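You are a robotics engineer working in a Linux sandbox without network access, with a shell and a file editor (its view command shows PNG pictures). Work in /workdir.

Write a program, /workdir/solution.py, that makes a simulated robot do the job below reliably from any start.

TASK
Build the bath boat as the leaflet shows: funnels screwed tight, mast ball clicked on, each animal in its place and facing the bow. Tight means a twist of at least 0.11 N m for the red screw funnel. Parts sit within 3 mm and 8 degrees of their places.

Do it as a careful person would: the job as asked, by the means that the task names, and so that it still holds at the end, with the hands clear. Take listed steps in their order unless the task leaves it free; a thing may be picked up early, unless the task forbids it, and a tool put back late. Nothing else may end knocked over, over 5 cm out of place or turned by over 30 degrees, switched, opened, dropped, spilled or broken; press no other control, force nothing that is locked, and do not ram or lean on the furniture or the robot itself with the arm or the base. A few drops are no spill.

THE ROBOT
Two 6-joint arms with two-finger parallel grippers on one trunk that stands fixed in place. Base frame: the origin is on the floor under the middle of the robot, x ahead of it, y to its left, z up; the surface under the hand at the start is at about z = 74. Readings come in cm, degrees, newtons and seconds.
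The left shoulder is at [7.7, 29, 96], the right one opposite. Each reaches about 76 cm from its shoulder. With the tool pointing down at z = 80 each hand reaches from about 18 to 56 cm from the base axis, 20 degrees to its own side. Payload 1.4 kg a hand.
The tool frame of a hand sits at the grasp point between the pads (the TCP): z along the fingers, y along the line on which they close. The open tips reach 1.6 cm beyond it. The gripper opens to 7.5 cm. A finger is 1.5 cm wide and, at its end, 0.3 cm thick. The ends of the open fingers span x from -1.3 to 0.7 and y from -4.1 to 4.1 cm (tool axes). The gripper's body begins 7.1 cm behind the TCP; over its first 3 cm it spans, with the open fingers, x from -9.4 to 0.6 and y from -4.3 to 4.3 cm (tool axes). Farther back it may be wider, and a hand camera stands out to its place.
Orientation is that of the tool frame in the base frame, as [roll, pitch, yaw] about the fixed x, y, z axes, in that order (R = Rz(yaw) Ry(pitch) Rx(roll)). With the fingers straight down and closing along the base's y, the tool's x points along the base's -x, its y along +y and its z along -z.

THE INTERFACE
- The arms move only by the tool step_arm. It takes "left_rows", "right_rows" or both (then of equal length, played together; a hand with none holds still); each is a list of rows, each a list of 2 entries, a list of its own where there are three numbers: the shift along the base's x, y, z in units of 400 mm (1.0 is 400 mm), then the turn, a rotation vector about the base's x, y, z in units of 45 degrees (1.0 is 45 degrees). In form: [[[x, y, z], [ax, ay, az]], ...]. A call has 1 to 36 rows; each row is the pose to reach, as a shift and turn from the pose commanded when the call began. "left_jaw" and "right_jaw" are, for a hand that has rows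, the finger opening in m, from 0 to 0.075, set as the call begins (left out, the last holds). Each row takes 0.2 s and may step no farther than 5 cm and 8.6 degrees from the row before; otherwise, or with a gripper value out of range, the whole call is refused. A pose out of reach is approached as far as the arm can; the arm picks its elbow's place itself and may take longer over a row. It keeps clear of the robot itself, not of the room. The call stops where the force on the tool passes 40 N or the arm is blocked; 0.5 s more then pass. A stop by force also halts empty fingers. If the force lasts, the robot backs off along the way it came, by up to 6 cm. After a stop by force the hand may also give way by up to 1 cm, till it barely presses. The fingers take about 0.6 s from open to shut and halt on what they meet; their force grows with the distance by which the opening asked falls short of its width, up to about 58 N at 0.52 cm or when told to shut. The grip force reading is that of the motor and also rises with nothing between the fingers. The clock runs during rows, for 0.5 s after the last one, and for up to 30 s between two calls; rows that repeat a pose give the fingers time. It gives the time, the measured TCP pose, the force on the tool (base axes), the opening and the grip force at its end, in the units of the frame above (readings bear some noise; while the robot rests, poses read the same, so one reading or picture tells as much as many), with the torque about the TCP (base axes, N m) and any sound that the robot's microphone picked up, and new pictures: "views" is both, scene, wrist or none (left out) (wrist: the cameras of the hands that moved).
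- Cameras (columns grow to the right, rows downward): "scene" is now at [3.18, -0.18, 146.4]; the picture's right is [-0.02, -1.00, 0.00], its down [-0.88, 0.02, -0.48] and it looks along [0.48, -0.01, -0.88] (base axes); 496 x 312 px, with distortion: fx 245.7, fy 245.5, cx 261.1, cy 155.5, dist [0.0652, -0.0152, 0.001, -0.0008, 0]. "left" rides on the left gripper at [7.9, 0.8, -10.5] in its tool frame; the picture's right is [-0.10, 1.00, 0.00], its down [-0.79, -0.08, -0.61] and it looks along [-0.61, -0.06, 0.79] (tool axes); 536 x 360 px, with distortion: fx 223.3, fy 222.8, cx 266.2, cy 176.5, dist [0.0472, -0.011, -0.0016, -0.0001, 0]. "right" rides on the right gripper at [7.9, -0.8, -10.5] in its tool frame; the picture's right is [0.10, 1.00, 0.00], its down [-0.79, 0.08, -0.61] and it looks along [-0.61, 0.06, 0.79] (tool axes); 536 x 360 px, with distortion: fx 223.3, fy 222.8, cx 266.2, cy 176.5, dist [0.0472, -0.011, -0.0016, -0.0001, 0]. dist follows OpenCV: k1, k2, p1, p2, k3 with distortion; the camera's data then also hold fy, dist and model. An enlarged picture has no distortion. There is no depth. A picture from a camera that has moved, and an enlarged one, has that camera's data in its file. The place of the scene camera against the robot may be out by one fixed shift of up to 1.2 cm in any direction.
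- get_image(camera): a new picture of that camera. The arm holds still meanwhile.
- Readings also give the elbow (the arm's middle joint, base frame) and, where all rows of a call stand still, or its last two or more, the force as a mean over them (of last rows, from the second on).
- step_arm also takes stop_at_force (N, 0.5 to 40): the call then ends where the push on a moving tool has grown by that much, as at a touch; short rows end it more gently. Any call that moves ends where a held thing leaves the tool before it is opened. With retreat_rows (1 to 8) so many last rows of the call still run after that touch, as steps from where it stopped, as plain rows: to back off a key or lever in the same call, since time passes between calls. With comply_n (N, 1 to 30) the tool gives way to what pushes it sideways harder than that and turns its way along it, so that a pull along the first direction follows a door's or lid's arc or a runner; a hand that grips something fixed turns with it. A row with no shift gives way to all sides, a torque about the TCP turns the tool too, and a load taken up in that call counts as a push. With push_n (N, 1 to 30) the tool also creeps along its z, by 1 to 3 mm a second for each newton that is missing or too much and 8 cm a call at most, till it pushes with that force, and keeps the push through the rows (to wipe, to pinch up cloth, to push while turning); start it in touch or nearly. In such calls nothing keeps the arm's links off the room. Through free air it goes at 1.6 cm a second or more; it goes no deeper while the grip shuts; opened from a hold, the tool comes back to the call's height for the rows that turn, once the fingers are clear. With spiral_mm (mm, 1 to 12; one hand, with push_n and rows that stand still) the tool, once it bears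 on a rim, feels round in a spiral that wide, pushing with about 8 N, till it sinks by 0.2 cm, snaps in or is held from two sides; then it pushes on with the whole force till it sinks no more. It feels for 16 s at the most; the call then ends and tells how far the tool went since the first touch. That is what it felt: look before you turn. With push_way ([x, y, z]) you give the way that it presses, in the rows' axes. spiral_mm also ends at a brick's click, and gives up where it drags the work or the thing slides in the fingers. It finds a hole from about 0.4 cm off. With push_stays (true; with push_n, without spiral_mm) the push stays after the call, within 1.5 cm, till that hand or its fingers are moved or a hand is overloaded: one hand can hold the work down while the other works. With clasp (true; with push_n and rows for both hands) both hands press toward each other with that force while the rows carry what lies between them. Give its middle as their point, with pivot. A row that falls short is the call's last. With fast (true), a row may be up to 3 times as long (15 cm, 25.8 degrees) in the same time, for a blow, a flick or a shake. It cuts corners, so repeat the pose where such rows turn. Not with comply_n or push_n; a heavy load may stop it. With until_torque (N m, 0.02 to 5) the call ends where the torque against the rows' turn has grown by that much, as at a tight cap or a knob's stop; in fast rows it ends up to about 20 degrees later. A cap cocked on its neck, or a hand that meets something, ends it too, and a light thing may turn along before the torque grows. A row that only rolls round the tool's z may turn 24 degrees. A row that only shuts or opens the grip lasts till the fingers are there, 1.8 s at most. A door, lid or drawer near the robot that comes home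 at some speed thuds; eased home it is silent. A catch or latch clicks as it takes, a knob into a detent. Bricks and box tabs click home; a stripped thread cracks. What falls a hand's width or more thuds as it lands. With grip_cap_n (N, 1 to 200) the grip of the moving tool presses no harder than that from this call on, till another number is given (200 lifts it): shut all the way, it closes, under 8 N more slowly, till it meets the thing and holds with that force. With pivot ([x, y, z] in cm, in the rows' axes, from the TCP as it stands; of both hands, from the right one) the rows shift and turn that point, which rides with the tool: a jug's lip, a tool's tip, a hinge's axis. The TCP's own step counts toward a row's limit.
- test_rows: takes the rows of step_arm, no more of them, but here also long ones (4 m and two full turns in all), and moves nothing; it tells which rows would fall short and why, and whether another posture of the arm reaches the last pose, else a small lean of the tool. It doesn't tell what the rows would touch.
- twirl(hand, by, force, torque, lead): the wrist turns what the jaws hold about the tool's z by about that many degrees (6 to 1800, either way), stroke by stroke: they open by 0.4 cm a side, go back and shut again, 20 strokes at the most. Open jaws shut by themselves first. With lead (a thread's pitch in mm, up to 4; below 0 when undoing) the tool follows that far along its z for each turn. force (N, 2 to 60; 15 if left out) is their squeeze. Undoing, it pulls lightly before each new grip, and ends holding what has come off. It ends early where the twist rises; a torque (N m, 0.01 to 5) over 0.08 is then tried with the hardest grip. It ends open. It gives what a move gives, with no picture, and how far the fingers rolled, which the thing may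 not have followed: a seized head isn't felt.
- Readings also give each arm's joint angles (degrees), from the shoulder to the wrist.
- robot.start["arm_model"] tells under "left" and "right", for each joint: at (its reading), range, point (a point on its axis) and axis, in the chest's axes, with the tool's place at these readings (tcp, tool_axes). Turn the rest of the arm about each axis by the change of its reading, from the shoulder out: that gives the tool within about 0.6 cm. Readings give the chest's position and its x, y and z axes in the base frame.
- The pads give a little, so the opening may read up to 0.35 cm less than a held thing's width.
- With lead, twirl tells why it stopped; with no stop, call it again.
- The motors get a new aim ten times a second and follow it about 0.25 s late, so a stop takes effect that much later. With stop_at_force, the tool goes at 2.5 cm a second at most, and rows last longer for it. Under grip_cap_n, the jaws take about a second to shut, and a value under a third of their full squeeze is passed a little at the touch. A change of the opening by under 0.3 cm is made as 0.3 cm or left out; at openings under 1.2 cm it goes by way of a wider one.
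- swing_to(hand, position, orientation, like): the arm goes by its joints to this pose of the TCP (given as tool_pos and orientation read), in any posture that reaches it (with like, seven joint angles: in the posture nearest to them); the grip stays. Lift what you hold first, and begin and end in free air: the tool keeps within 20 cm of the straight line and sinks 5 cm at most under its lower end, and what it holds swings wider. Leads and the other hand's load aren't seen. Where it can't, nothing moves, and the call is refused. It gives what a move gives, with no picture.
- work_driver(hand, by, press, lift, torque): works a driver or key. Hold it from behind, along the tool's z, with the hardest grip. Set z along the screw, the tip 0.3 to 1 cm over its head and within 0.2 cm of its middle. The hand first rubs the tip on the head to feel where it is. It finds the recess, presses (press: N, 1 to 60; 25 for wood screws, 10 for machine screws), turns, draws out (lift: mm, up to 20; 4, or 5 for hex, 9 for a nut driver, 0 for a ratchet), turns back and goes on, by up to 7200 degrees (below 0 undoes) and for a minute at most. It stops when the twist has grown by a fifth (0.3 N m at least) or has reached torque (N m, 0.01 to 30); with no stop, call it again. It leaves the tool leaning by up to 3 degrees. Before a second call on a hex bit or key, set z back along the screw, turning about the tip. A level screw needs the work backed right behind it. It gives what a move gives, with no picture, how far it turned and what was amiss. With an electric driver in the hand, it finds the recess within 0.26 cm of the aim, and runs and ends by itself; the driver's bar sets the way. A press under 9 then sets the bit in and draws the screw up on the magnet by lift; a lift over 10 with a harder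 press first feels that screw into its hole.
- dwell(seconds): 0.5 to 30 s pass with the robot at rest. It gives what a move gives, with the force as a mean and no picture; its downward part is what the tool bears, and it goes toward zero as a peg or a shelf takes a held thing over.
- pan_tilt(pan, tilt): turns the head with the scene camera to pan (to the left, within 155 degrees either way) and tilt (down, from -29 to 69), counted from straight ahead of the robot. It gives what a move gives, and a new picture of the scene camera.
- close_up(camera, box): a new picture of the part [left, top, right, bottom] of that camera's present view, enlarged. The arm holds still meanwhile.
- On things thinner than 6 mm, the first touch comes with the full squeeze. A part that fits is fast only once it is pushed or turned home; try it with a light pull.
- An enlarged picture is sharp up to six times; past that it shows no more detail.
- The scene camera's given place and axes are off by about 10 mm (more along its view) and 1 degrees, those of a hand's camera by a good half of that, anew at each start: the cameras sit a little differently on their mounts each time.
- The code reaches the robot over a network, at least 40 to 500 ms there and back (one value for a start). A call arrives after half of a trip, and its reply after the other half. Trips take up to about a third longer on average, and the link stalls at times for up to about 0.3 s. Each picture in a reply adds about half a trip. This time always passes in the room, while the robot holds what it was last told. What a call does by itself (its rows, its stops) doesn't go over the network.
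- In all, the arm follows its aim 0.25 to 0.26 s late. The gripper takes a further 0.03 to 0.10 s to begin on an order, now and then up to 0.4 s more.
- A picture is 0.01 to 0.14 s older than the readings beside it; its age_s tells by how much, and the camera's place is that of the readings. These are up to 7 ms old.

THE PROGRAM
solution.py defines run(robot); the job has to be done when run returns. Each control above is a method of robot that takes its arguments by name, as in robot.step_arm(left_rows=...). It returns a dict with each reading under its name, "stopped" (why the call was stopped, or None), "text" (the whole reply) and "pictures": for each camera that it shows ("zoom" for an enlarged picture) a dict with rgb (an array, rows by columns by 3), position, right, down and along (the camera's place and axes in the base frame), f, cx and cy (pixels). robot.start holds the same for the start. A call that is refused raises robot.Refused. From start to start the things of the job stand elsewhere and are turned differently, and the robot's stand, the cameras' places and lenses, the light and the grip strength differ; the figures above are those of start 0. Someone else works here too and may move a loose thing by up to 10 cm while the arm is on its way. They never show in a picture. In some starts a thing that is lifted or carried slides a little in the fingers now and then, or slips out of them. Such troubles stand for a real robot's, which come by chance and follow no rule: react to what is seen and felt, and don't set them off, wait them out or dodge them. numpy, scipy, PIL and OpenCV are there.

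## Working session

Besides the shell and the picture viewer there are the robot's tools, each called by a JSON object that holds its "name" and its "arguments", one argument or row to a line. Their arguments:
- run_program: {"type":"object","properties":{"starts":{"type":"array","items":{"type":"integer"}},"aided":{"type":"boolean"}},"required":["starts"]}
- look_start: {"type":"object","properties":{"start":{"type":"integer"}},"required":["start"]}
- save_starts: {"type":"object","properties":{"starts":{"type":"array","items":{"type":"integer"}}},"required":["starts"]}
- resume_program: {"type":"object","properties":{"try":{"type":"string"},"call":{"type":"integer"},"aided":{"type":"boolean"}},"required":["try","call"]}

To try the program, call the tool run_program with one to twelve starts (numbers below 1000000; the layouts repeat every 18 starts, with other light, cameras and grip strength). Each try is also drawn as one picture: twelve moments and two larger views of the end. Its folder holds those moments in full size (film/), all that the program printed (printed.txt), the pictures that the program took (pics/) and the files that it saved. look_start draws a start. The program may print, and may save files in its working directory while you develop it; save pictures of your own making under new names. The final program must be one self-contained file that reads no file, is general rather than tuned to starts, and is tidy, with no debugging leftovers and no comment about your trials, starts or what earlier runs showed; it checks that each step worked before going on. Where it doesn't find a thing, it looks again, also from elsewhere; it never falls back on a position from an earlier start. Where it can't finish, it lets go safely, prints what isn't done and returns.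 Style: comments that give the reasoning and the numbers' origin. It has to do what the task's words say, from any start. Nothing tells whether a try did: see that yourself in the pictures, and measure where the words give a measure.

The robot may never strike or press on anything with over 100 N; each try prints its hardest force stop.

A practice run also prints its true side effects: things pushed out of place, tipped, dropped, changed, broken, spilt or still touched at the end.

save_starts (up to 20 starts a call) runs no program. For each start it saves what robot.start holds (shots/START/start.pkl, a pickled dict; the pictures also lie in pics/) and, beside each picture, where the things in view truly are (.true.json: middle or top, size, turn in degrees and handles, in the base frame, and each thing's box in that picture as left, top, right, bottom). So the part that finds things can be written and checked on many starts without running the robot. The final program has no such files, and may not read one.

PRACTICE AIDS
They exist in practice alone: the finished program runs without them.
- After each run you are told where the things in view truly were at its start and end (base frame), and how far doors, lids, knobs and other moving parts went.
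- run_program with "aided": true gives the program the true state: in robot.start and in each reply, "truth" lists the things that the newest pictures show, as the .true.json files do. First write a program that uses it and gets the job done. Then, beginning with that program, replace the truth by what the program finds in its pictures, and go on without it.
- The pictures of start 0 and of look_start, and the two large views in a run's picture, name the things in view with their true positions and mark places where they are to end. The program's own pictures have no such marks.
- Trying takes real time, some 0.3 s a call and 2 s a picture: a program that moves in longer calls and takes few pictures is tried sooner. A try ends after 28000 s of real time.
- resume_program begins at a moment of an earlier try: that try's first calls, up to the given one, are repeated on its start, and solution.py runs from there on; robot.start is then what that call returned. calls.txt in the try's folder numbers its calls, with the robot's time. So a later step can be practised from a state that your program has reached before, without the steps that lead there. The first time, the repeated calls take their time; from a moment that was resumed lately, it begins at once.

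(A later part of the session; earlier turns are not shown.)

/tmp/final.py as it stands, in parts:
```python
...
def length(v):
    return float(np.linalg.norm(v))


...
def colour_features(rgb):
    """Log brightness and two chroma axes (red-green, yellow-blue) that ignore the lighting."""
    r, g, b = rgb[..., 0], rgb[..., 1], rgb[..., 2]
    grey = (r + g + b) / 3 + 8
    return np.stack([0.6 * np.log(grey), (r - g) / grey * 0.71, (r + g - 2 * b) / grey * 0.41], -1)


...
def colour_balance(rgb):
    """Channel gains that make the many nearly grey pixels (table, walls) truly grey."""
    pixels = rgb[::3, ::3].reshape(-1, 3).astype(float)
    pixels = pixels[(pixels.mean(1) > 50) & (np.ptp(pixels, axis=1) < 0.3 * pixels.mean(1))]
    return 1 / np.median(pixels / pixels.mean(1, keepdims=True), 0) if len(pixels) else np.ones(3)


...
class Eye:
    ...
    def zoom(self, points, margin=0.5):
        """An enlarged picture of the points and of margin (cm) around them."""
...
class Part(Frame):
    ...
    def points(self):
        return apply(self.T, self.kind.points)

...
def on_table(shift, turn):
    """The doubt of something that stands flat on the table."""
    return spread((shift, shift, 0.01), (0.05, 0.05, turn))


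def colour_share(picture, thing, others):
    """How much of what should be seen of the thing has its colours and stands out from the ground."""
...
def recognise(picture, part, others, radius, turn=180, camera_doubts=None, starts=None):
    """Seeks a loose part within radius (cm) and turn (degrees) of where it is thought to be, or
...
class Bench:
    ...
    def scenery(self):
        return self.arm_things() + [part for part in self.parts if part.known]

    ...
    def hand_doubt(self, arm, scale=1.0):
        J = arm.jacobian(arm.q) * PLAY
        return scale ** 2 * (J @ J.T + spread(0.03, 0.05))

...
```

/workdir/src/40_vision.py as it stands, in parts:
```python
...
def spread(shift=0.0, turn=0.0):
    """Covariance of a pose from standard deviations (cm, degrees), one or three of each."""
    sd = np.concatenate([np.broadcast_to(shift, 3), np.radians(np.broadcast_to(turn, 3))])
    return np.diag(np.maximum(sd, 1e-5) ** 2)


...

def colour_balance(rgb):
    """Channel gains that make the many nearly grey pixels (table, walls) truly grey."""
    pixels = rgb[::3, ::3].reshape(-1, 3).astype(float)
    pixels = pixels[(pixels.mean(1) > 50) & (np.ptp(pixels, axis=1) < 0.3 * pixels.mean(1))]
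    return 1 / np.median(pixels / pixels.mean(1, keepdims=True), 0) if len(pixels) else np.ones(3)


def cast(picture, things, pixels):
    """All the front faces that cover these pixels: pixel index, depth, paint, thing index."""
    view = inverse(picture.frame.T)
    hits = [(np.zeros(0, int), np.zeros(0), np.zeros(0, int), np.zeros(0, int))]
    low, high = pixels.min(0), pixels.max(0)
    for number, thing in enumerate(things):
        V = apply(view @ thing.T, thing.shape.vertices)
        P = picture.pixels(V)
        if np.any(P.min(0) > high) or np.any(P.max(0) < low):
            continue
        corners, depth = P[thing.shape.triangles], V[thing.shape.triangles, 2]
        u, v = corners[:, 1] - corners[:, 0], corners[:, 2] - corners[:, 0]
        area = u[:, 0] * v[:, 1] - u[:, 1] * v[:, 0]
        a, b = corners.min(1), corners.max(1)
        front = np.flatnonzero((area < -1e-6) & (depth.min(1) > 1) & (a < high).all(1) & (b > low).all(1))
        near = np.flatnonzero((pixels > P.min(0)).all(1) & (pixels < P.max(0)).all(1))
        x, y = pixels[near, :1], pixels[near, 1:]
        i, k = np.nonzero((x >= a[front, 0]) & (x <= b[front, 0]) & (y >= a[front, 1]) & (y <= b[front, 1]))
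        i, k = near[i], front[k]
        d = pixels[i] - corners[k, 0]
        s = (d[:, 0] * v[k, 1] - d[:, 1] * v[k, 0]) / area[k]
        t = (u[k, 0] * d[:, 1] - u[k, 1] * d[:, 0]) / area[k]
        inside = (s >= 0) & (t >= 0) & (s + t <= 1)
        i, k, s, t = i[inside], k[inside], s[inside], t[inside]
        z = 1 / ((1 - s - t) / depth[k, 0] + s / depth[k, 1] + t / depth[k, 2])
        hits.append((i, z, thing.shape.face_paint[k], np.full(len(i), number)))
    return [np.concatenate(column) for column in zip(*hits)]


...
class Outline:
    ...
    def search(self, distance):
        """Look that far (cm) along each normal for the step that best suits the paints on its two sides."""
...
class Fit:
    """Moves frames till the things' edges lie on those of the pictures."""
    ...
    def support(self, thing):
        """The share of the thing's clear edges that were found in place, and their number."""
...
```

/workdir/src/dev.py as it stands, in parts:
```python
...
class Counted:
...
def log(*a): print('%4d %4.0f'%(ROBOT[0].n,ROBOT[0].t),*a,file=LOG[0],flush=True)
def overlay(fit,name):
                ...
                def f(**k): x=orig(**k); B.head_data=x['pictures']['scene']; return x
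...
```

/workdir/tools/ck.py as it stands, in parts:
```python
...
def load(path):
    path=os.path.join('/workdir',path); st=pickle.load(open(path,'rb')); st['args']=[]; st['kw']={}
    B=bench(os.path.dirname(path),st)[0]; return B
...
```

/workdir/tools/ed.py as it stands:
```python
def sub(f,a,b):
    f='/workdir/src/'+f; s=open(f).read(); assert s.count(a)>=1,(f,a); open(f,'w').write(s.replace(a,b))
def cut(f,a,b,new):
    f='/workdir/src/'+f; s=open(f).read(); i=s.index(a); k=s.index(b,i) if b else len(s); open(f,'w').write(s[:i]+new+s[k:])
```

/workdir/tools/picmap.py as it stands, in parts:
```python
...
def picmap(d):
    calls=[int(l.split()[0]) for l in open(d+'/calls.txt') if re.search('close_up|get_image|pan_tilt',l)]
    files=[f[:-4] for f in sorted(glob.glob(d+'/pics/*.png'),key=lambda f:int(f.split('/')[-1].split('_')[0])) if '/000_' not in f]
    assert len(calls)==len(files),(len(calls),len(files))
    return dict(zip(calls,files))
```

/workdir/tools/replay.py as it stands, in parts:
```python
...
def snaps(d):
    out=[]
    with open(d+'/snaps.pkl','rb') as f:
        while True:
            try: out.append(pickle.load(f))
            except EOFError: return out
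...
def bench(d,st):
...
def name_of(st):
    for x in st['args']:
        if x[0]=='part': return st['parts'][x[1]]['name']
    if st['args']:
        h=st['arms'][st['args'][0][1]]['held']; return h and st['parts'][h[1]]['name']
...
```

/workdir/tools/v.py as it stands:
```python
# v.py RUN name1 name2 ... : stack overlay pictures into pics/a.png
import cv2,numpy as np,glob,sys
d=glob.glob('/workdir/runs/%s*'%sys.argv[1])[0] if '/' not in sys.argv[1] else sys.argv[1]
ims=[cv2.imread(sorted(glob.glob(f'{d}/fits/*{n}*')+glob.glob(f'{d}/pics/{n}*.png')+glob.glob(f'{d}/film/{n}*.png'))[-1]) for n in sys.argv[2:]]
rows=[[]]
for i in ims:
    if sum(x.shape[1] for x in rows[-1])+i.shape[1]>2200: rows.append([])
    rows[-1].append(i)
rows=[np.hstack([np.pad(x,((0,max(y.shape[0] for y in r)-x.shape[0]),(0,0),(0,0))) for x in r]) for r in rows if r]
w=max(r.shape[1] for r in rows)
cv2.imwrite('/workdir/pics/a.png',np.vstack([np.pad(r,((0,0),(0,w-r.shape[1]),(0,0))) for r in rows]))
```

View /workdir/pics/a.png

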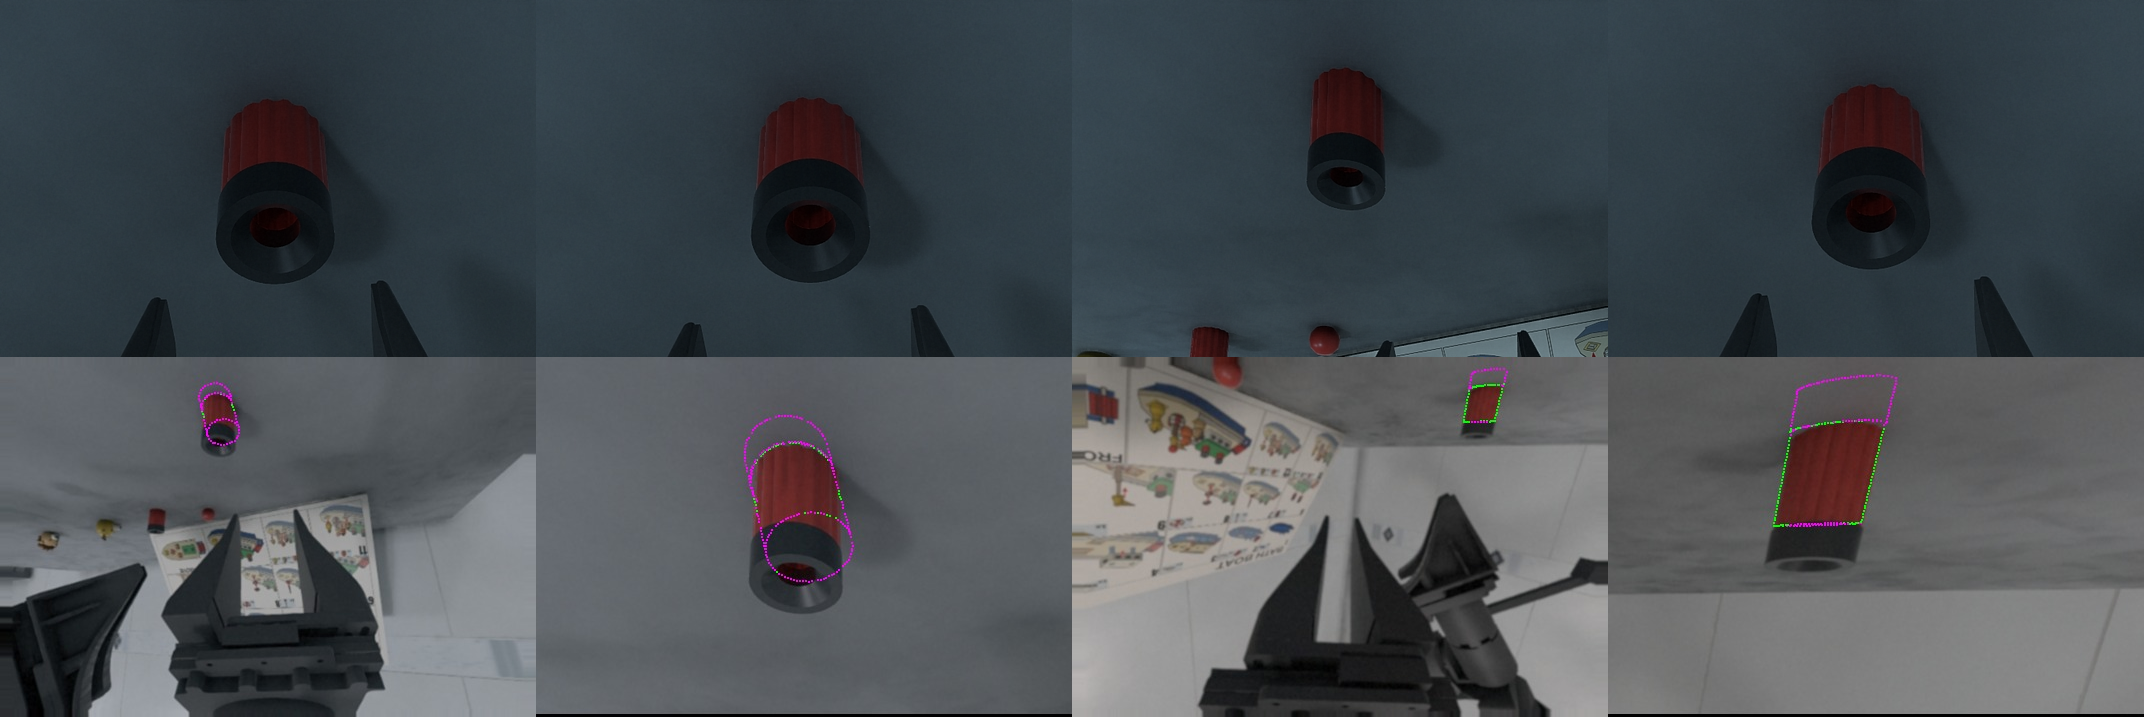

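```bash
cd /workdir/tools && sed -n 140,363p ../src/40_vision.py; cat > t56.py <<'E'
from replay import *
d='/workdir/runs/038_start81'
for st in snaps(d):
    if st['what']=='refind' and st['n']>400 and st['n']<470:
        B,args,kw=bench(d,st); arm,part=args
        pic=arm.eye.zoom(part.points(),2); others=B.scenery()
        doubts={arm.hand:B.hand_doubt(arm,1.5)+spread((0,0,.15))}
        m=recognise(pic,part,others,1.8,180,doubts)
        fit=Fit({part:on_table(1,.01),**doubts},[([pic],[part],others)],(.25,.1),90)
        print(st['n'],m,fit.support(part),colour_share(pic,part,others),arm.eye.balance,np.median(pic.rgb.reshape(-1,3),0)); lib.overlay(fit,'r%d'%st['n'])
E
python t56.py; ls ../off/fits | tail -5
```

```text
class Outline:
    """Points on the visible edges of one thing in one picture, and where they were found."""

    def __init__(self, picture, thing, scenery, most=260):
        self.picture, self.thing = picture, thing
        shape, T = thing.shape, inverse(picture.frame.T) @ thing.T
        ends = apply(T, shape.vertices)[shape.edges]
        facing = np.einsum('efk,ek->ef', shape.normals @ T[:3, :3].T, unit(ends[:, 0]))
        front = facing < 0
        crease = shape.sharp & (facing.max(1) < -0.12)
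        border = (front[:, 0] != front[:, 1]) | (shape.sharp & front.any(1) & (facing.min(1) < -0.12) & ~crease
                                                 & (np.ptp(facing, axis=1) > 1e-6))
        P = picture.pixels(ends)
        chosen = np.flatnonzero((crease | border) & (ends[:, :, 2].min(1) > 1)
                                & (P.max(1) > 0).all(1) & (P.min(1) < picture.size).all(1))
        spans = np.linalg.norm(P[chosen, 1] - P[chosen, 0], axis=1)
        total = np.concatenate([[0], np.cumsum(spans)])
        stations = np.arange(1.5, total[-1], max(3.0, total[-1] / (8 * most)))
        k = np.searchsorted(total, stations) - 1
        edge, share = chosen[k], (stations - total[k]) / spans[k]
        points = ends[edge, 0] + share[:, None] * (ends[edge, 1] - ends[edge, 0])
        pixels = picture.pixels(points)
        keep = np.flatnonzero((pixels > 4).all(1) & (pixels < picture.size - 5).all(1))
        keep = keep[np.linspace(0, len(keep) - 1, min(len(keep), 2 * most)).astype(int)]
        edge, share, points, pixels = edge[keep], share[keep], points[keep], pixels[keep]
        way = unit(P[edge, 1] - P[edge, 0])
        # The normal points from the better-seen face (inside) to what lies beyond the edge.
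        first = facing[edge, 0] <= facing[edge, 1]
        normal = np.column_stack([-way[:, 1], way[:, 0]]) * np.where(first, 1, -1)[:, None]
        inside = shape.paints[edge, np.where(first, 0, 1)]
        outside = shape.paints[edge, np.where(first, 1, 0)]
        n = len(edge)
        hidden = np.zeros(n, bool)
        if n:
            probes = np.vstack([pixels + 0.3 * normal, pixels + 2.5 * normal, pixels - 2.5 * normal])
            i, z, paint, owner = cast(picture, scenery, probes)
            own = owner == scenery.index(thing)
            margin = np.where(own, 0.06, 0.1) + np.where(i < n, 1.5, 9) * z / picture.f
            hidden[i[(z < points[i % n, 2] - margin) & ((i < n) | ~own)] % n] = True
            beyond = (i >= n) & (i < 2 * n)
            outside = np.where(crease[edge], outside, nearest_paint(n, i[beyond] - n, z[beyond], paint[beyond]))
        keep = ~hidden & (inside != PAINT['any'])
        self.edge, self.share, self.normal = edge[keep], share[keep], normal[keep]
        self.inside, self.outside = inside[keep], outside[keep]
        self.points = apply(inverse(T), points[keep])
        self.faint, self.border = self.inside == self.outside, ~crease[self.edge]
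        self.round = ~shape.sharp[self.edge]
        self.found, self.weight = pixels[keep], np.zeros(keep.sum())
        self.scale = picture.f / np.median(points[keep, 2]) if keep.any() else 1.0   # pixels a cm
        self.reach = 3

    def search(self, distance):
        """Look that far (cm) along each normal for the step that best suits the paints on its two sides."""
        reach = self.reach = int(np.clip(distance * self.scale, 3, 36))
        pixels = self.picture.project(apply(self.thing.T, self.points))
        t = np.arange(-reach - 3, reach + 4, dtype=float)
        line = pixels[:, None] + t[None, :, None] * self.normal[:, None]
        beside = self.normal[:, None, ::-1] * (1, -1)
        rgb = sum(self.picture.colours(line + k * beside) for k in (-1, 0, 1)) / 3
        features = colour_features(rgb)
        step = features[:, 2:-4] - features[:, 4:-2]
        size = np.linalg.norm(step, axis=2)
        expected = (PAINT_FEATURES[self.inside] - PAINT_FEATURES[self.outside]) * (0.5, 1, 1)
        agreement = np.einsum('ntk,nk->nt', step, unit(expected))
        striped = (self.inside == PAINT['stripes']) | (self.outside == PAINT['stripes'])
        agreement[striped] = np.maximum(agreement[striped], 0.5 * size[striped])
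        score = np.maximum(agreement, 0) + 0.15 * size
        # Between faces of one paint only the shading differs; grain alone makes steps of 0.02.
        score = np.where(self.faint[:, None], size ** 2 / (size ** 2 + 0.04 ** 2), score / (score + 0.1))
        # Steel takes on the colours around it, and so does the rim of a glossy, round part.
        deeper = colour_features(self.picture.colours(line[:, 3:-3] - 0.25 * self.scale * self.normal[:, None]))
        mirror = np.where((self.inside == PAINT['steel'])[:, None], 0.7,
                          0.4 * self.round[:, None] * paint_match(deeper, self.inside[:, None]))
        score *= 0.08 + np.maximum(paint_match(features[:, :-6], self.inside[:, None]), mirror)
        score *= 0.35 + 0.65 * paint_match(features[:, 6:], self.outside[:, None])
        score *= np.exp(-0.5 * (t[3:-3] / (1.2 * reach)) ** 2)
        # The edge itself is at the nearest peak of the plain gradient: chroma would bias it.
        gradient = np.linalg.norm(rgb[:, 2:] - rgb[:, :-2], axis=2)
        rows = np.arange(len(pixels))
        best = score.argmax(1)
        quality = score[rows, best]
        k = best + 1 + np.stack([gradient[rows, best + j] for j in (1, 2, 3)]).argmax(0)
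        a, b, c = gradient[rows, k - 1], gradient[rows, k], gradient[rows, k + 1]
        offset = t[k + 1] + np.clip(0.5 * (a - c) / np.minimum(a - 2 * b + c, -1e-6), -0.6, 0.6)
        self.found = pixels + offset[:, None] * self.normal
        self.weight = np.clip((quality - 0.12) / 0.35, 0, 1) * ((b >= a) & (b >= c))
        self.weight *= np.where(self.faint, 0.5 if distance < 0.35 or reach <= 5 else 0.1, 1.0)

    def residuals(self):
        """Pixels from each point to its edge, the points, and how a shift of them tells on it."""
        world = apply(self.thing.T, self.points)
        C = self.picture.frame.T
        X = apply(inverse(C), world)
        r = np.sum((self.found - self.picture.pixels(X)) * self.normal, 1)
        slope = np.column_stack([self.normal, -np.sum(self.normal * X[:, :2], 1) / X[:, 2]])
        return r, world, slope * (self.picture.f / X[:, 2:]) @ C[:3, :3].T

    def tolerance(self):
        """Pixels by which a true edge may be off: noise, and 0.15 mm of error in the shape."""
        return math.hypot(0.45, 0.015 * self.scale)


class Fit:
    """Moves frames till the things' edges lie on those of the pictures."""

    def __init__(self, doubts, views, reaches, most=260):
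        """doubts: the frames that may move, each with its covariance in its parent's axes.
        views: rows of (pictures, things, other things that may hide them).
        reaches: how far (cm) edges are looked for in each round."""
        pairs = [(picture, thing, list(dict.fromkeys([*things, *others])))
                 for pictures, things, others in views for picture in pictures for thing in things]
        self.doubts, self.free = doubts, list(doubts)
        self.prior = [frame.local for frame in self.free]
        for reach in reaches:
            self.outlines = [Outline(*pair, most) for pair in pairs]
            self.outlines = [outline for outline in self.outlines if len(outline.points) > 3]
            pairs = [pair for pair in pairs if any(pair[:2] == (o.picture, o.thing) for o in self.outlines)]
            for repeat in range(2):
                for outline in self.outlines:
                    outline.search(reach)
                for share in (1.0, 0.5, 0.3)[repeat:]:
                    self._step(share)

    def undo(self):
        for frame, prior in zip(self.free, self.prior):
            frame.local = prior

    def equations(self, outline, width):
        r, world, slope = outline.residuals()
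        sigma = outline.tolerance()
        weight = outline.weight / (1 + (r / max(width * 0.6, 1.3 * sigma)) ** 2) ** 2
        # Errors along an outline are shared, so it counts as 40 independent points at most.
        weight *= min(1.0, 40 / len(r)) / sigma ** 2
        J = np.zeros((len(r), 6 * len(self.free)))
        of_thing, of_camera = outline.thing.lineage(), outline.picture.frame.lineage()
        for n, frame in enumerate(self.free):
            sign = (frame in of_thing) - (frame in of_camera)
            if sign:
                axes = np.eye(3) if frame.parent is None else frame.parent.T[:3, :3]
                J[:, 6 * n:6 * n + 3] = sign * slope @ axes
                J[:, 6 * n + 3:6 * n + 6] = sign * np.cross(world - frame.T[:3, 3], slope) @ axes
        return J, r, weight

    def prior_equations(self):
        H, g = np.zeros((6 * len(self.free),) * 2), np.zeros(6 * len(self.free))
        for n, (frame, prior) in enumerate(zip(self.free, self.prior)):
            block = slice(6 * n, 6 * n + 6)
            H[block, block] = np.linalg.inv(self.doubts[frame])
            g[block] = H[block, block] @ difference(prior, frame.local)
        return H, g

    def _step(self, share):
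        H, g = self.prior_equations()
        for outline in self.outlines:
            J, r, weight = self.equations(outline, share * outline.reach)
            # Blur or the model may make a whole outline too wide: that much is not read as depth.
            rim = weight * outline.border
            wider = J.T @ rim / (rim.sum() + (0.7 * outline.tolerance()) ** -2)
            H += J.T @ (J * weight[:, None]) - np.outer(wider, J.T @ rim)
            g += J.T @ (r * weight) - wider * (rim @ r)
        self.information = H
        for frame, d in zip(self.free, np.linalg.solve(H, g).reshape(-1, 6)):
            frame.local = nudged(frame.local, d)

    def doubt(self, frame):
        n = 6 * self.free.index(frame)
        return np.linalg.inv(self.information)[n:n + 6, n:n + 6]

    def support(self, thing):
        """The share of the thing's clear edges that were found in place, and their number."""
        good = count = 0.0
        for outline in self.outlines:
            if outline.thing is thing:
                worth = np.where(outline.faint, 0.15, 1.0)
                close = np.abs(outline.residuals()[0]) < 2.5 * outline.tolerance()
                good += np.sum(worth * (close & (outline.weight > 0.2)))
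                count += worth.sum()
        return good / max(count, 8.0), count


def seek(picture, thing, others, radius, yaws=(0,), grain=0.12):
    """Coarse search: slides the thing's outline over the picture, within radius (cm) of where
    it is thought to be and turned by each of the yaws. Gives (score, pose), the best first."""
    start = thing.local.copy()
    middle = thing.shape.vertices.mean(0)
    pivot = apply(start, (0, 0, middle[2]))
    distance = length(apply(thing.T, middle) - picture.frame.T[:3, 3])
    step = max(1.0, grain * picture.f / distance)
    small = cv2.resize(picture.rgb, None, fx=1 / step, fy=1 / step, interpolation=cv2.INTER_AREA)
    n = int(radius * picture.f / distance / step) + 1
    features = np.pad(colour_features(small), ((n + 3, n + 3), (n + 3, n + 3), (0, 0)), mode='edge')
    matches, results = {}, []
    scenery = [thing] + [other for other in others if other is not thing]
    penalty = 1 - 0.1 * np.add.outer(*[np.linspace(-1, 1, 2 * n + 1, dtype=np.float32) ** 2] * 2)
    for yaw in yaws:
        thing.local = upright(*pivot, yaw) @ pose(-pivot) @ start
        outline = Outline(picture, thing, scenery, 45)
        clear = np.flatnonzero(~outline.faint)
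        if len(clear) < 8:
            continue
        total = np.zeros((2 * n + 1, 2 * n + 1), np.float32)
        for k in clear:
            inside, outside = outline.inside[k], outline.outside[k]
            if (inside, outside) not in matches:
                way = unit((PAINT_FEATURES[inside] - PAINT_FEATURES[outside]) * (0.5, 1, 1))
                matches[inside, outside] = (paint_match(features, inside).astype(np.float32),
                                            (features @ way).astype(np.float32))
            match, contrast = matches[inside, outside]
            a, b = [np.s_[y:y + 2 * n + 1, x:x + 2 * n + 1] for x, y in
                    (np.rint((outline.found[k] + 0.5) / step + 2.5 + s * outline.normal[k]).astype(int)
                     for s in (-1.2, 1.2))]
            rise = np.maximum(contrast[a] - contrast[b], 0)
            total += match[a] * rise / (rise + 0.1)
        total *= penalty / len(clear)
        y, x = np.unravel_index(total.argmax(), total.shape)
        here = apply(thing.T, middle)
        there = picture.on_plane(picture.project(here) + step * np.array([x - n, y - n]), here[2])
        results.append((float(total[y, x]), shifted(thing.T, there - here)))
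    thing.local = start
    return sorted(results, key=lambda result: -result[0])


408 0.30714497789610934 (np.float64(0.5038488453463962), np.float64(142.89999999999998)) 0.3615618646144867 [1.14 0.97 0.92] [50.06 53.8  57.87]
418 0.2955476036831342 (np.float64(0.5255579553635709), np.float64(138.9)) 0.35736846923828125 [1.14 0.97 0.92] [52.35 56.18 60.4 ]
439 0.2886270011101865 (np.float64(0.482611781405252), np.float64(140.89999999999998)) 0.3577009439468384 [1.14 0.97 0.92] [51.3  55.09 59.08]
459 0.2680385258106503 (np.float64(0.47870468145019357), np.float64(142.05)) 0.3540175259113312 [1.14 0.97 0.92] [52.32 56.09 60.18]
0695_g3.jpg
0695_prior.jpg
0993_r1.jpg
1004_c.jpg
1097_c.jpg
```

```bash
cd /workdir/tools && cat > t57.py <<'E'
from replay import *
def new_balance(rgb):
    pixels=rgb[::3,::3].reshape(-1,3).astype(float); pixels=pixels[(pixels.mean(1)>25)&(pixels.max(1)<250)]
    gain=np.ones(3)
    for within in (0.6,0.3,0.15):
        s=pixels*gain; s/=s.mean(1,keepdims=True); s=s[np.ptp(s,axis=1)<within]
        if len(s): gain/=np.median(s,0)
    return gain
seen=set(); rows=[]
for d in sorted(glob.glob('/workdir/runs/03[2-9]_*'))[::-1]:
    n=int(d.split('start')[1])
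    cks=sorted(glob.glob(d+'/ck*.pkl'))
    if n in seen or not cks: continue
    seen.add(n); ck=pickle.load(open(cks[0],'rb'))
    for cam in('scene','left','right'):
        rgb=ck['start']['pictures'][cam]['rgb'] if cam!='scene' else ck['head']['rgb']
        fs=sorted(glob.glob(d+'/pics/*_%s.png'%cam))[:30:3]
        if not fs: continue
        # the table: the commonest colour in later pictures
        px=np.vstack([cv2.imread(f)[:150:4,::4,::-1].reshape(-1,3) for f in fs]).astype(float); med=np.median(px,0)
        o,w=colour_balance(rgb),new_balance(rgb)
        ch=lambda g:np.hypot(*colour_features(med*g)[1:])
        rows.append((ch(o),ch(w),n,cam,med.round(),o.round(2),w.round(2)))
rows.sort(key=lambda r:-max(r[0],r[1]))
for r in rows[:14]: print('%.3f %.3f'%r[:2],*r[2:])
print(len(rows),np.mean([r[0] for r in rows]),np.mean([r[1] for r in rows]))
print('darkest',sorted((int(r[4].mean()),r[2],r[3]) for r in rows)[:10]); print('brightest',sorted((int(r[4].mean()),r[2],r[3]) for r in rows)[-6:])
E
python t57.py
```

```text
0.110 0.110 187 left [ 98.  99. 112.] [1.   0.99 1.01] [1.   0.99 1.01]
0.108 0.033 81 left [64. 80. 94.] [1.14 0.97 0.92] [1.23 0.97 0.87]
0.086 0.085 67 left [72. 81. 95.] [1.09 0.99 0.93] [1.09 0.99 0.93]
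0.073 0.012 88 left [93. 73. 64.] [0.86 1.06 1.12] [0.83 1.05 1.19]
0.071 0.070 79 left [74. 82. 93.] [1.08 0.98 0.95] [1.08 0.98 0.95]
0.066 0.066 78 right [131. 135. 134.] [1.07 0.99 0.95] [1.07 0.99 0.95]
0.057 0.058 55 right [109. 108. 100.] [1.01 0.99 1.01] [1.01 0.99 1.01]
0.057 0.056 81 right [67. 72. 80.] [1.07 0.98 0.96] [1.07 0.98 0.96]
0.050 0.048 69 right [83. 78. 75.] [0.99 1.01 1.01] [0.98 1.01 1.01]
0.048 0.050 66 left [76. 80. 83.] [1.03 0.97 1.  ] [1.03 0.97 1.  ]
0.045 0.030 67 right [65. 78. 91.] [1.17 0.98 0.89] [1.18 0.98 0.88]
0.043 0.043 115 right [93. 94. 95.] [1.05 0.99 0.96] [1.05 0.99 0.96]
0.042 0.042 82 right [79. 82. 81.] [1.06 0.98 0.97] [1.06 0.98 0.97]
0.041 0.040 57 right [81. 84. 84.] [1.06 0.98 0.96] [1.06 0.99 0.96]
144 0.01912904657330201 0.018029692785564332
darkest [(65, 62, 'left'), (69, 74, 'right'), (70, 62, 'right'), (73, 81, 'right'), (76, 69, 'left'), (76, 88, 'left'), (78, 65, 'left'), (78, 66, 'right'), (78, 67, 'right'), (78, 69, 'right')]
brightest [(134, 51, 'scene'), (135, 54, 'scene'), (137, 68, 'scene'), (140, 78, 'scene'), (141, 187, 'scene'), (144, 72, 'scene')]
```

```bash
cd /workdir/tools && python - <<'E'
from ed import *
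cut('40_vision.py','def colour_balance(','def cast(','''def colour_balance(rgb):
    """Channel gains that make the many nearly grey pixels (table, walls) truly grey. Under a
    strong cast they aren't nearly grey at first, so they are picked in three ever stricter rounds."""
    pixels, gains = rgb[::3, ::3].reshape(-1, 3).astype(float), np.ones(3)
    pixels = pixels[(pixels.mean(1) > 25) & (pixels.max(1) < 250)]
    for within in (0.6, 0.3, 0.15):
        tints = pixels * gains / (pixels * gains).mean(1, keepdims=True)
        tints = tints[np.ptp(tints, axis=1) < within]
        gains /= np.median(tints, 0) if len(tints) else 1
    return gains


''')
E
cat > t58.py <<'E'
from replay import *
import re
rows=[]
for d in sorted(glob.glob('/workdir/runs/03[5-9]_*')):
    cks=sorted(glob.glob(d+'/ck*.pkl'))
    if not cks: continue
    ck=pickle.load(open(cks[0],'rb')); m=picmap(d); G={c:colour_balance(ck['start']['pictures'][c]['rgb']) for c in('left','right')}
    merits={int(l.split()[0]):float(re.search(r' (\d\.\d\d) \[',l)[1]) for l in open(d+'/log.txt') if ' refind ' in l}
    for st in snaps(d):
        if st['what']=='refind' and st['n']+1 in merits:
            side=('left','right')[st['args'][0][1]]; im=cv2.imread(m[st['n']+1]+'.png')[::4,::4,::-1].reshape(-1,3)
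            med=np.median(im,0)*G[side]; f=colour_features(med)
            rows.append((merits[st['n']+1],name_of(st),d[-12:],st['n'],side,int(med.mean()),f[1:].round(2)))
pickle.dump(rows,open('/tmp/refinds.pkl','wb'))
print(len(rows))
for r in sorted(rows,key=lambda r:r[0])[:60]:
    if r[0]>0.12: print(*r)
print('chroma')
for r in sorted(rows,key=lambda r:-length(r[-1])):
    if r[1] not in('hull','deck') and length(r[-1])>.05: print(*r)
E
python t58.py | cut -c1-120 | head -90
```

```text
944
0.13 deck /037_start78 129 right 103 [0.   0.01]
0.25 funnel /038_start81 537 left 58 [-0.01 -0.01]
0.26 funnel /038_start81 560 left 55 [-0.   -0.01]
0.28 funnel /038_start81 459 left 56 [ 0.   -0.01]
0.28 funnel /038_start81 479 left 58 [-0.01 -0.01]
0.29 funnel /038_start81 439 left 55 [-0.   -0.01]
0.3 funnel /038_start81 408 left 54 [-0.   -0.01]
0.31 funnel /038_start81 418 left 56 [ 0.   -0.01]
0.31 funnel /038_start81 498 left 59 [-0.   -0.01]
0.32 funnel /038_start81 518 left 57 [ 0.   -0.01]
0.41 fox head /035_start50 1400 right 80 [-0.   -0.02]
0.43 lion head /035_start67 1196 right 76 [ 0. -0.]
0.46 deck /035_start62 366 left 48 [ 0. -0.]
0.46 lion head /037_start74 1334 right 55 [ 0.   -0.01]
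0.47 funnel /035_start50 431 left 63 [0.23 0.11]
0.49 lion head /038_start85 1280 right 71 [ 0.   -0.01]
0.5 lion head /038_start88 1191 right 63 [-0.   -0.01]
0.52 lion body /038_start86 1150 right 84 [0.01 0.01]
0.54 lion body /035_start58 1140 right 60 [-0.  0.]
0.54 funnel /038_start88 609 left 62 [0.04 0.03]
0.55 lion head /037_start68 1332 right 70 [0.04 0.02]
0.55 lion head /038_start92 1223 right 75 [ 0.   -0.01]
0.56 ball /038_start83 978 right 53 [0.16 0.07]
0.57 lion head /037_start78 1335 right 88 [ 0. -0.]
0.58 buoy /037_start75 917 right 72 [ 0.01 -0.  ]
0.59 buoy /035_start97 935 left 69 [ 0.01 -0.01]
0.59 lion head /037_start70 1308 right 77 [-0.   -0.01]
0.59 funnel /038_start88 428 left 77 [ 0.01 -0.01]
0.6 ball /035_start62 1144 left 46 [0.01 0.  ]
0.6 fox body /037_start71 1103 right 87 [0.02 0.01]
0.6 fox head /037_start71 1263 right 91 [0.02 0.01]
0.61 buoy 035_start169 903 left 79 [ 0.01 -0.  ]
0.61 lion body /035_start65 987 right 71 [0.01 0.01]
0.61 lion head /037_start75 1255 right 65 [ 0.   -0.01]
0.61 ball /038_start83 956 right 52 [0.17 0.08]
0.61 fox body /038_start89 1066 right 82 [0.01 0.  ]
0.62 buoy 035_start115 877 left 71 [0.01 0.  ]
0.62 buoy 035_start169 925 left 79 [0.02 0.  ]
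0.62 buoy /037_start69 825 right 81 [0.01 0.  ]
0.62 lion head /037_start77 1200 right 70 [-0.   -0.01]
0.63 buoy /035_start63 898 right 74 [ 0.01 -0.01]
0.63 buoy /037_start74 982 right 55 [ 0.   -0.01]
0.63 lion head /037_start77 1196 right 76 [ 0.   -0.01]
0.63 roof /038_start81 364 left 66 [-0.08  0.02]
0.63 lion body /038_start84 1051 right 85 [0.   0.01]
0.63 lion body /038_start85 1120 right 71 [0.   0.01]
0.63 lion body /038_start91 1128 right 82 [0. 0.]
chroma
0.74 ball /035_start65 908 right 51 [0.3  0.17]
0.91 wheel /037_start72 178 left 47 [0.28 0.19]
0.89 wheel /038_start90 180 left 46 [0.25 0.16]
0.47 funnel /035_start50 431 left 63 [0.23 0.11]
0.86 wheel /038_start86 206 left 66 [0.18 0.1 ]
0.89 wheel /035_start50 185 left 71 [0.18 0.09]
0.89 wheel /037_start68 190 left 77 [0.18 0.09]
0.9 wheel /036_start50 279 left 71 [0.17 0.08]
0.61 ball /038_start83 956 right 52 [0.17 0.08]
0.56 ball /038_start83 978 right 53 [0.16 0.07]
0.84 wheel /037_start70 221 left 63 [0.15 0.07]
0.82 wheel /035_start62 178 left 56 [0.14 0.08]
0.82 wheel /036_start62 176 left 55 [0.14 0.08]
0.87 wheel /036_start66 204 left 66 [0.13 0.07]
0.94 roof /038_start87 373 left 77 [-0.13  0.07]
0.9 wheel /037_start80 185 left 75 [0.12 0.07]
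0.94 roof /038_start90 394 left 71 [-0.12  0.07]
0.94 roof /037_start74 369 left 55 [-0.08  0.11]
0.88 wheel /035_start63 165 left 57 [0.12 0.06]
0.96 roof /037_start69 358 left 67 [-0.12  0.06]
0.94 roof /038_start86 389 left 78 [-0.12  0.06]
0.95 roof /038_start89 365 left 74 [-0.12  0.06]
0.87 wheel /035_start66 205 left 58 [0.11 0.07]
0.85 wheel /038_start84 203 left 74 [0.11 0.07]
0.93 roof /037_start68 373 left 84 [-0.12  0.05]
0.93 roof /036_start66 382 left 58 [-0.11  0.06]
0.91 roof /035_start66 399 left 66 [-0.11  0.05]
0.93 roof /036_start50 500 left 73 [-0.11  0.05]
0.94 roof /037_start71 384 left 65 [-0.11  0.05]
0.92 roof /038_start84 403 left 71 [-0.11  0.05]
0.92 roof /038_start85 379 left 63 [-0.11  0.05]
0.75 wheel /038_start88 223 left 57 [0.11 0.05]
0.94 roof /035_start50 390 left 77 [-0.11  0.04]
0.91 roof /035_start63 338 left 59 [-0.11  0.04]
0.92 roof /037_start72 357 left 79 [-0.1   0.06]
0.82 wheel /037_start74 187 left 59 [0.1  0.06]
0.93 roof /038_start92 353 left 73 [-0.08  0.08]
0.85 wheel /036_start64 414 left 68 [0.1  0.05]
0.85 wheel /037_start77 185 left 67 [0.1  0.05]
0.74 fox body /037_start78 1195 right 92 [0.1  0.05]
0.83 wheel /038_start81 167 left 59 [0.1  0.05]
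```

```bash
cd /workdir/tools && python t56.py; cd ..; python tools/v.py /workdir/off 0409_r408 0419_r418; grep -n "PAINTS = " -A8 src/20_mesh.py
```

```text
408 0.6737043989978813 (np.float64(0.9252009786787835), np.float64(143.05)) 0.5290226936340332 [1.23 0.97 0.87] [53.7  54.03 54.77]
418 0.659919433618693 (np.float64(0.8939664405569439), np.float64(140.05)) 0.5300060510635376 [1.23 0.97 0.87] [56.15 56.43 57.17]
439 0.6170433403956674 (np.float64(0.8742182070882558), np.float64(143.89999999999998)) 0.5399482250213623 [1.23 0.97 0.87] [55.03 55.33 55.91]
459 0.6719479456340157 (np.float64(0.9090255303847536), np.float64(139.05)) 0.5294296145439148 [1.23 0.97 0.87] [56.12 56.34 56.96]
6:PAINTS = {
7-    'table': (100, 100, 100), 'blue': (34, 66, 112), 'cream': (166, 153, 128),
8-    'white': (168, 164, 156), 'steel': (140, 140, 138), 'black': (42, 41, 41),
9-    'red': (124, 38, 33), 'green': (42, 100, 54), 'yellow': (160, 128, 36),
10-    'orange': (150, 76, 33), 'tan': (136, 100, 62), 'brown': (84, 52, 31),
11-    'navy': (32, 44, 60), 'shade': (90, 82, 65), 'stripes': (160, 104, 98), 'any': (55, 55, 55)}
12-PAINT = {name: n for n, name in enumerate(PAINTS)}
13-
14-
```

View /workdir/pics/a.png

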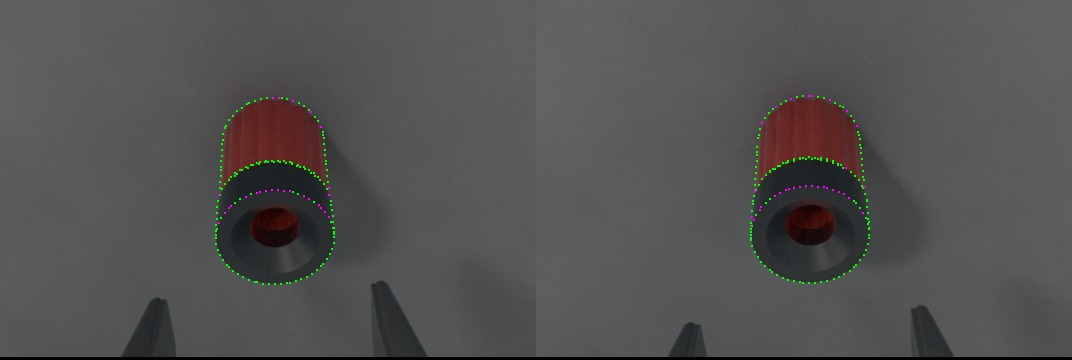

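```bash
cd /workdir && for k in 87 91; do echo "#### $k"; sed -n '/=====.* 13 ball/,/=====.* 14 /p' runs/038_start$k/log.txt | grep -v " load \| attempt \|see boat\|press" | cut -c1-175 | sed 's/drift.*//' | head -52; done
```

```text
#### 87
 981 1608 ===== 13 ball
 989 1623 refind ball 0.77 [0.05 0.15 0.  ] [-0.  0. -0.] 0.00
 992 1629 come down ball [-0.06 -0.07 -0.02]
 993 1631 grip ball left 0.92 tilt 10.00 miss [-0.08  0.05 -0.  ] width 2.15 1.99 [12. 40. 89. 39. -1. -1.]
 999 1642 observer right -4.71 [ 23. -25. 111.  76. -48. -64.]
1005 1651 measure ball [ 0.15 -0.04  2.1 ] 0.96 0.00 ['0.66', '0.80', '0.84', '0.25'] 
1010 1655 measure ball [-0.14  0.04  1.35] 0.65 0.00 ['0.66', '0.71', '0.85', '0.38'] 
1011 1658 try ball 0 [ 0.09 -0.02  0.97] 0.55 0.00 entry 1.15 aside [0. 0.] [0. 0.]
1015 1658 measure ball [0.08 0.03 0.99] 0.50 0.00 ['0.63', '0.77', '0.86', '0.50'] 
1016 1662 try ball 1 [ 0.02 -0.01  0.81] 0.44 0.00 entry 1.15 aside [-0.02 -0.01] [-0.  0.]
1020 1662 measure ball [ 0.05 -0.06  0.81] 0.32 0.00 ['0.61', '0.64', '0.83', '0.25'] 
1021 1666 try ball 2 [0.1  0.06 1.05] 0.79 0.00 entry 1.15 aside [-0.04  0.01] [ 0. -0.]
1025 1666 measure ball [0.06 0.06 1.07] 0.93 0.00 ['0.61', '0.69', '0.84', '0.12'] 
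1026 1670 try ball 3 [ 0.01 -0.02  0.97] 0.65 0.00 entry 1.15 aside [-0.06 -0.01] [0.02 0.02]
1030 1670 measure ball [0.02 0.03 1.03] 0.78 0.00 ['0.61', '0.74', '0.84', '0.25'] 
1031 1674 try ball 4 [-0.15  0.08  0.94] 0.57 0.00 entry 1.15 aside [-0.06 -0.01] [-0.04 -0.01]
1035 1674 measure ball [-0.06  0.    0.91] 0.44 0.00 ['0.61', '0.77', '0.83', '0.38'] 
1036 1678 try ball 5 [-0.04 -0.    0.81] 0.54 0.00 entry 1.15 aside [-0.05 -0.01] [ 0.04 -0.03]
1040 1678 measure ball [0.03 0.01 0.81] 0.37 0.00 ['0.60', '0.73', '0.81', '0.38'] 
1041 1682 try ball 6 [0.06 0.15 1.13] 1.07 0.00 entry 1.15 aside [-0.05 -0.02] [-0.02  0.06]
1045 1682 measure ball [-0.14  0.22  1.07] 2.00 0.00 ['0.59', '0.87', '0.84', '0.00'] 
1046 1686 try ball 7 [-0.06 -0.13  0.89] 0.33 0.00 entry 1.15 aside [-0.01 -0.07] [-0.03 -0.06]
1050 1686 measure ball [-0.01 -0.1   0.9 ] 0.23 0.00 ['0.63', '0.75', '0.84', '0.38'] 
1051 1690 try ball 8 [ 0.   -0.02  0.97] 0.42 0.00 entry 1.15 aside [-0.02 -0.06] [0.07 0.03]
1055 1690 measure ball [ 0.01 -0.09  1.01] 0.75 0.00 ['0.62', '0.74', '0.81', '0.12'] 
1056 1693 try ball 9 [-0.07 -0.09  0.84] 0.57 0.00 entry 1.15 aside [ 0.   -0.03] [-0.07  0.03]
1060 1693 measure ball [-0.04 -0.03  0.83] 0.42 0.00 ['0.62', '0.78', '0.83', '0.12'] 
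1061 1697 try ball 10 [ 0.01 -0.11  0.91] 0.37 0.00 entry 1.15 aside [-0.01 -0.01] [ 0.04 -0.08]
1065 1697 measure ball [ 0.   -0.1   0.92] 0.53 0.00 ['0.62', '0.79', '0.84', '0.38'] 
1066 1701 try ball 11 [0.04 0.11 1.11] 0.80 0.00 entry 1.15 aside [ 0. -0.] [0.03 0.09]
1070 1701 measure ball [0.04 0.12 1.08] 0.87 0.00 ['0.64', '0.80', '0.83', '0.38'] 
1070 1701 TROUBLE the ball doesn't find its place
1075 1717 observer right -4.82 [ 22. -28. 114.  84. -44. -73.]
1081 1726 measure ball [-0.07 -0.08  2.28] 0.42 0.00 ['0.64', '0.79', '0.85', '0.38'] 
1086 1730 measure ball [0.05 0.04 2.17] 0.44 0.00 ['0.65', '0.79', '0.85', '0.25'] 
1087 1734 try ball 0 [0.07 0.02 0.61] 0.24 0.00 entry 1.15 aside [0. 0.] [0. 0.]
1091 1734 measure ball [-0.06 -0.01  0.6 ] 0.82 0.00 ['0.66', '0.70', '0.87', '0.12'] 
1097 1743   REPLY heard: snap
1101 1755 CHECKPOINT 14 call 1101
1101 1755 ===== 14 giraffe body
#### 91
 943 1626 ===== 13 ball
 949 1640 refind ball 0.93 [-0.21  0.26  0.  ] [-0.  0. -0.] 0.00
 952 1646 come down ball [ 0.   -0.03 -0.06]
 953 1647 grip ball left 2.01 tilt 12.00 miss [ 0.02  0.03 -0.06] width 2.15 2.02 [-0. 48. 78. 66. -1.  3.]
 959 1659 observer right -4.75 [ -5.  12.  76.  75. -47. -65.]
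 965 1667 measure ball [ 0.07 -0.17  2.09] 0.12 0.00 ['0.63', '0.83', '0.83', '0.55'] 
 970 1671 measure ball [-0.04 -0.02  1.89] 0.07 0.00 ['0.64', '0.85', '0.82', '0.79'] 
 971 1675 try ball 0 [0.69 0.09 1.11] 1.90 0.00 entry 1.15 aside [0. 0.] [0. 0.]
 975 1675 measure ball [ 0.38 -0.26  1.26] 3.74 0.00 ['0.61', '0.84', '0.82', '0.51'] 
 976 1679 try ball 1 [0.19 0.09 1.27] 1.52 0.00 entry 1.15 aside [-0.1   0.08] [-0.  0.]
 980 1679 measure ball [0.48 0.39 1.26] 0.91 0.00 ['0.60', '0.86', '0.82', '0.47'] 
 981 1683 try ball 2 [0.44 0.1  1.26] 1.97 0.00 entry 1.15 aside [-0.2  -0.02] [ 0. -0.]
 985 1683 measure ball [ 0.48 -0.16  1.33] 2.30 0.00 ['0.60', '0.82', '0.84', '0.59'] 
 986 1687 try ball 3 [-0.08  0.13  1.32] 1.19 0.00 entry 1.15 aside [-0.3   0.02] [0.02 0.02]
 990 1687 measure ball [-0.12  0.4   1.2 ] 0.97 0.00 ['0.64', '0.79', '0.82', '0.75'] 
 991 1691 try ball 4 [0.16 0.12 1.25] 1.95 0.00 entry 1.15 aside [-0.26 -0.08] [-0.04 -0.01]
 995 1691 measure ball [0.1  0.09 1.33] 2.39 0.00 ['0.66', '0.91', '0.85', '0.77'] 
 996 1695 try ball 5 [-0.01 -0.15  1.29] 1.38 0.00 entry 1.15 aside [-0.3  -0.11] [ 0.04 -0.03]
1000 1695 measure ball [0.09 0.04 1.27] 1.11 0.00 ['0.65', '0.87', '0.84', '0.81'] 
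1001 1699 try ball 6 [ 0.08 -0.06  1.31] 1.57 0.00 entry 1.15 aside [-0.32 -0.13] [-0.02  0.06]
1005 1699 measure ball [ 0.08 -0.4   1.3 ] 2.09 0.00 ['0.59', '0.87', '0.82', '0.74'] 
1006 1702 try ball 7 [-0.16  0.02  1.22] 1.12 0.00 entry 1.15 aside [-0.34 -0.03] [-0.03 -0.06]
1010 1702 measure ball [-0.05  0.21  1.23] 0.68 0.00 ['0.68', '0.91', '0.84', '0.39'] 
1011 1706 try ball 8 [0.2  0.18 1.28] 1.81 0.00 entry 1.15 aside [-0.34 -0.11] [0.07 0.03]
1015 1706 measure ball [0.08 0.08 1.3 ] 2.35 0.00 ['0.68', '0.93', '0.84', '0.50'] 
1016 1710 try ball 9 [-0.25  0.04  1.27] 1.25 0.00 entry 1.15 aside [-0.34 -0.12] [-0.07  0.03]
1020 1710 measure ball [-0.18  0.17  1.24] 0.68 0.00 ['0.64', '0.88', '0.85', '0.44'] 
1021 1714 try ball 10 [0.36 0.06 1.27] 1.92 0.00 entry 1.15 aside [-0.31 -0.17] [ 0.04 -0.08]
1025 1714 measure ball [ 0.19 -0.1   1.36] 3.00 0.00 ['0.63', '0.90', '0.85', '0.49'] 
1026 1718 try ball 11 [0.17 0.11 1.37] 1.84 0.00 entry 1.15 aside [-0.35 -0.16] [0.03 0.09]
1030 1718 measure ball [0.3  0.16 1.3 ] 1.30 0.00 ['0.71', '0.88', '0.83', '0.54'] 
1030 1718 TROUBLE the ball doesn't find its place
1032 1726 stopover ball [47.17 -3.   74.  ] y0.0 l0.0 12.80 1.43
1042 1741 confirm ball [0.23 0.15 0.  ] 0.00 0.00 0.93
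1047 1755 refind ball 0.70 [-0.1   0.04  0.  ] [ 0. -0. -0.] 0.00
1050 1761 come down ball [ 0.07 -0.1  -0.14]
1051 1763 grip ball right 0.85 tilt 10.00 miss [-0.04  0.12 -0.14] width 2.15 2.00 [ 35.  63.  43.  66.   1. -10.]
1057 1772 observer left -4.59 [-57. -16. 112.  40. -31. -24.]
1063 1779 measure ball [-0.32  0.13  1.75] 0.50 0.00 ['0.72', '0.78', '0.79', '0.59'] 
1068 1783 measure ball [-0.08 -0.04  1.85] 0.29 0.00 ['0.66', '0.76', '0.79', '0.51'] 
1069 1786 try ball 0 [-0.05  0.1   0.66] 0.02 0.00 entry 1.15 aside [0. 0.] [0. 0.]
1073 1786 measure ball [-0.02  0.06  0.75] 0.37 0.00 ['0.65', '0.67', '0.78', '0.63'] 
1079 1795   REPLY heard: snap
1083 1805 CHECKPOINT 14 call 1083
1083 1805 ===== 14 giraffe body
```

{"name": "save_starts", "arguments": {
  "starts": [1000,1001,1002,1003,1004,1005,1006,1007,1008,1009,1010,1011,1012,1013,1014,1015,1016,1017,1018,1019]
}}

```text
shots/1000: start.pkl, pics/000_scene.true.json, pics/000_right.true.json, pics/000_left.true.json
shots/1001: start.pkl, pics/000_scene.true.json, pics/000_right.true.json, pics/000_left.true.json
shots/1002: start.pkl, pics/000_scene.true.json, pics/000_right.true.json, pics/000_left.true.json
shots/1003: start.pkl, pics/000_scene.true.json, pics/000_right.true.json, pics/000_left.true.json
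shots/1004: start.pkl, pics/000_scene.true.json, pics/000_right.true.json, pics/000_left.true.json
shots/1005: start.pkl, pics/000_scene.true.json, pics/000_right.true.json, pics/000_left.true.json
shots/1006: start.pkl, pics/000_scene.true.json, pics/000_right.true.json, pics/000_left.true.json
shots/1007: start.pkl, pics/000_scene.true.json, pics/000_right.true.json, pics/000_left.true.json
shots/1008: start.pkl, pics/000_scene.true.json, pics/000_right.true.json, pics/000_left.true.json
shots/1009: start.pkl, pics/000_scene.true.json, pics/000_right.true.json, pics/000_left.true.json
shots/1010: start.pkl, pics/000_scene.true.json, pics/000_right.true.json, pics/000_left.true.json
shots/1011: start.pkl, pics/000_scene.true.json, pics/000_right.true.json, pics/000_left.true.json
shots/1012: start.pkl, pics/000_scene.true.json, pics/000_right.true.json, pics/000_left.true.json
shots/1013: start.pkl, pics/000_scene.true.json, pics/000_right.true.json, pics/000_left.true.json
shots/1014: start.pkl, pics/000_scene.true.json, pics/000_right.true.json, pics/000_left.true.json
shots/1015: start.pkl, pics/000_scene.true.json, pics/000_right.true.json, pics/000_left.true.json
shots/1016: start.pkl, pics/000_scene.true.json, pics/000_right.true.json, pics/000_left.true.json
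shots/1017: start.pkl, pics/000_scene.true.json, pics/000_right.true.json, pics/000_left.true.json
shots/1018: start.pkl, pics/000_scene.true.json, pics/000_right.true.json, pics/000_left.true.json
shots/1019: start.pkl, pics/000_scene.true.json, pics/000_right.true.json, pics/000_left.true.json
```

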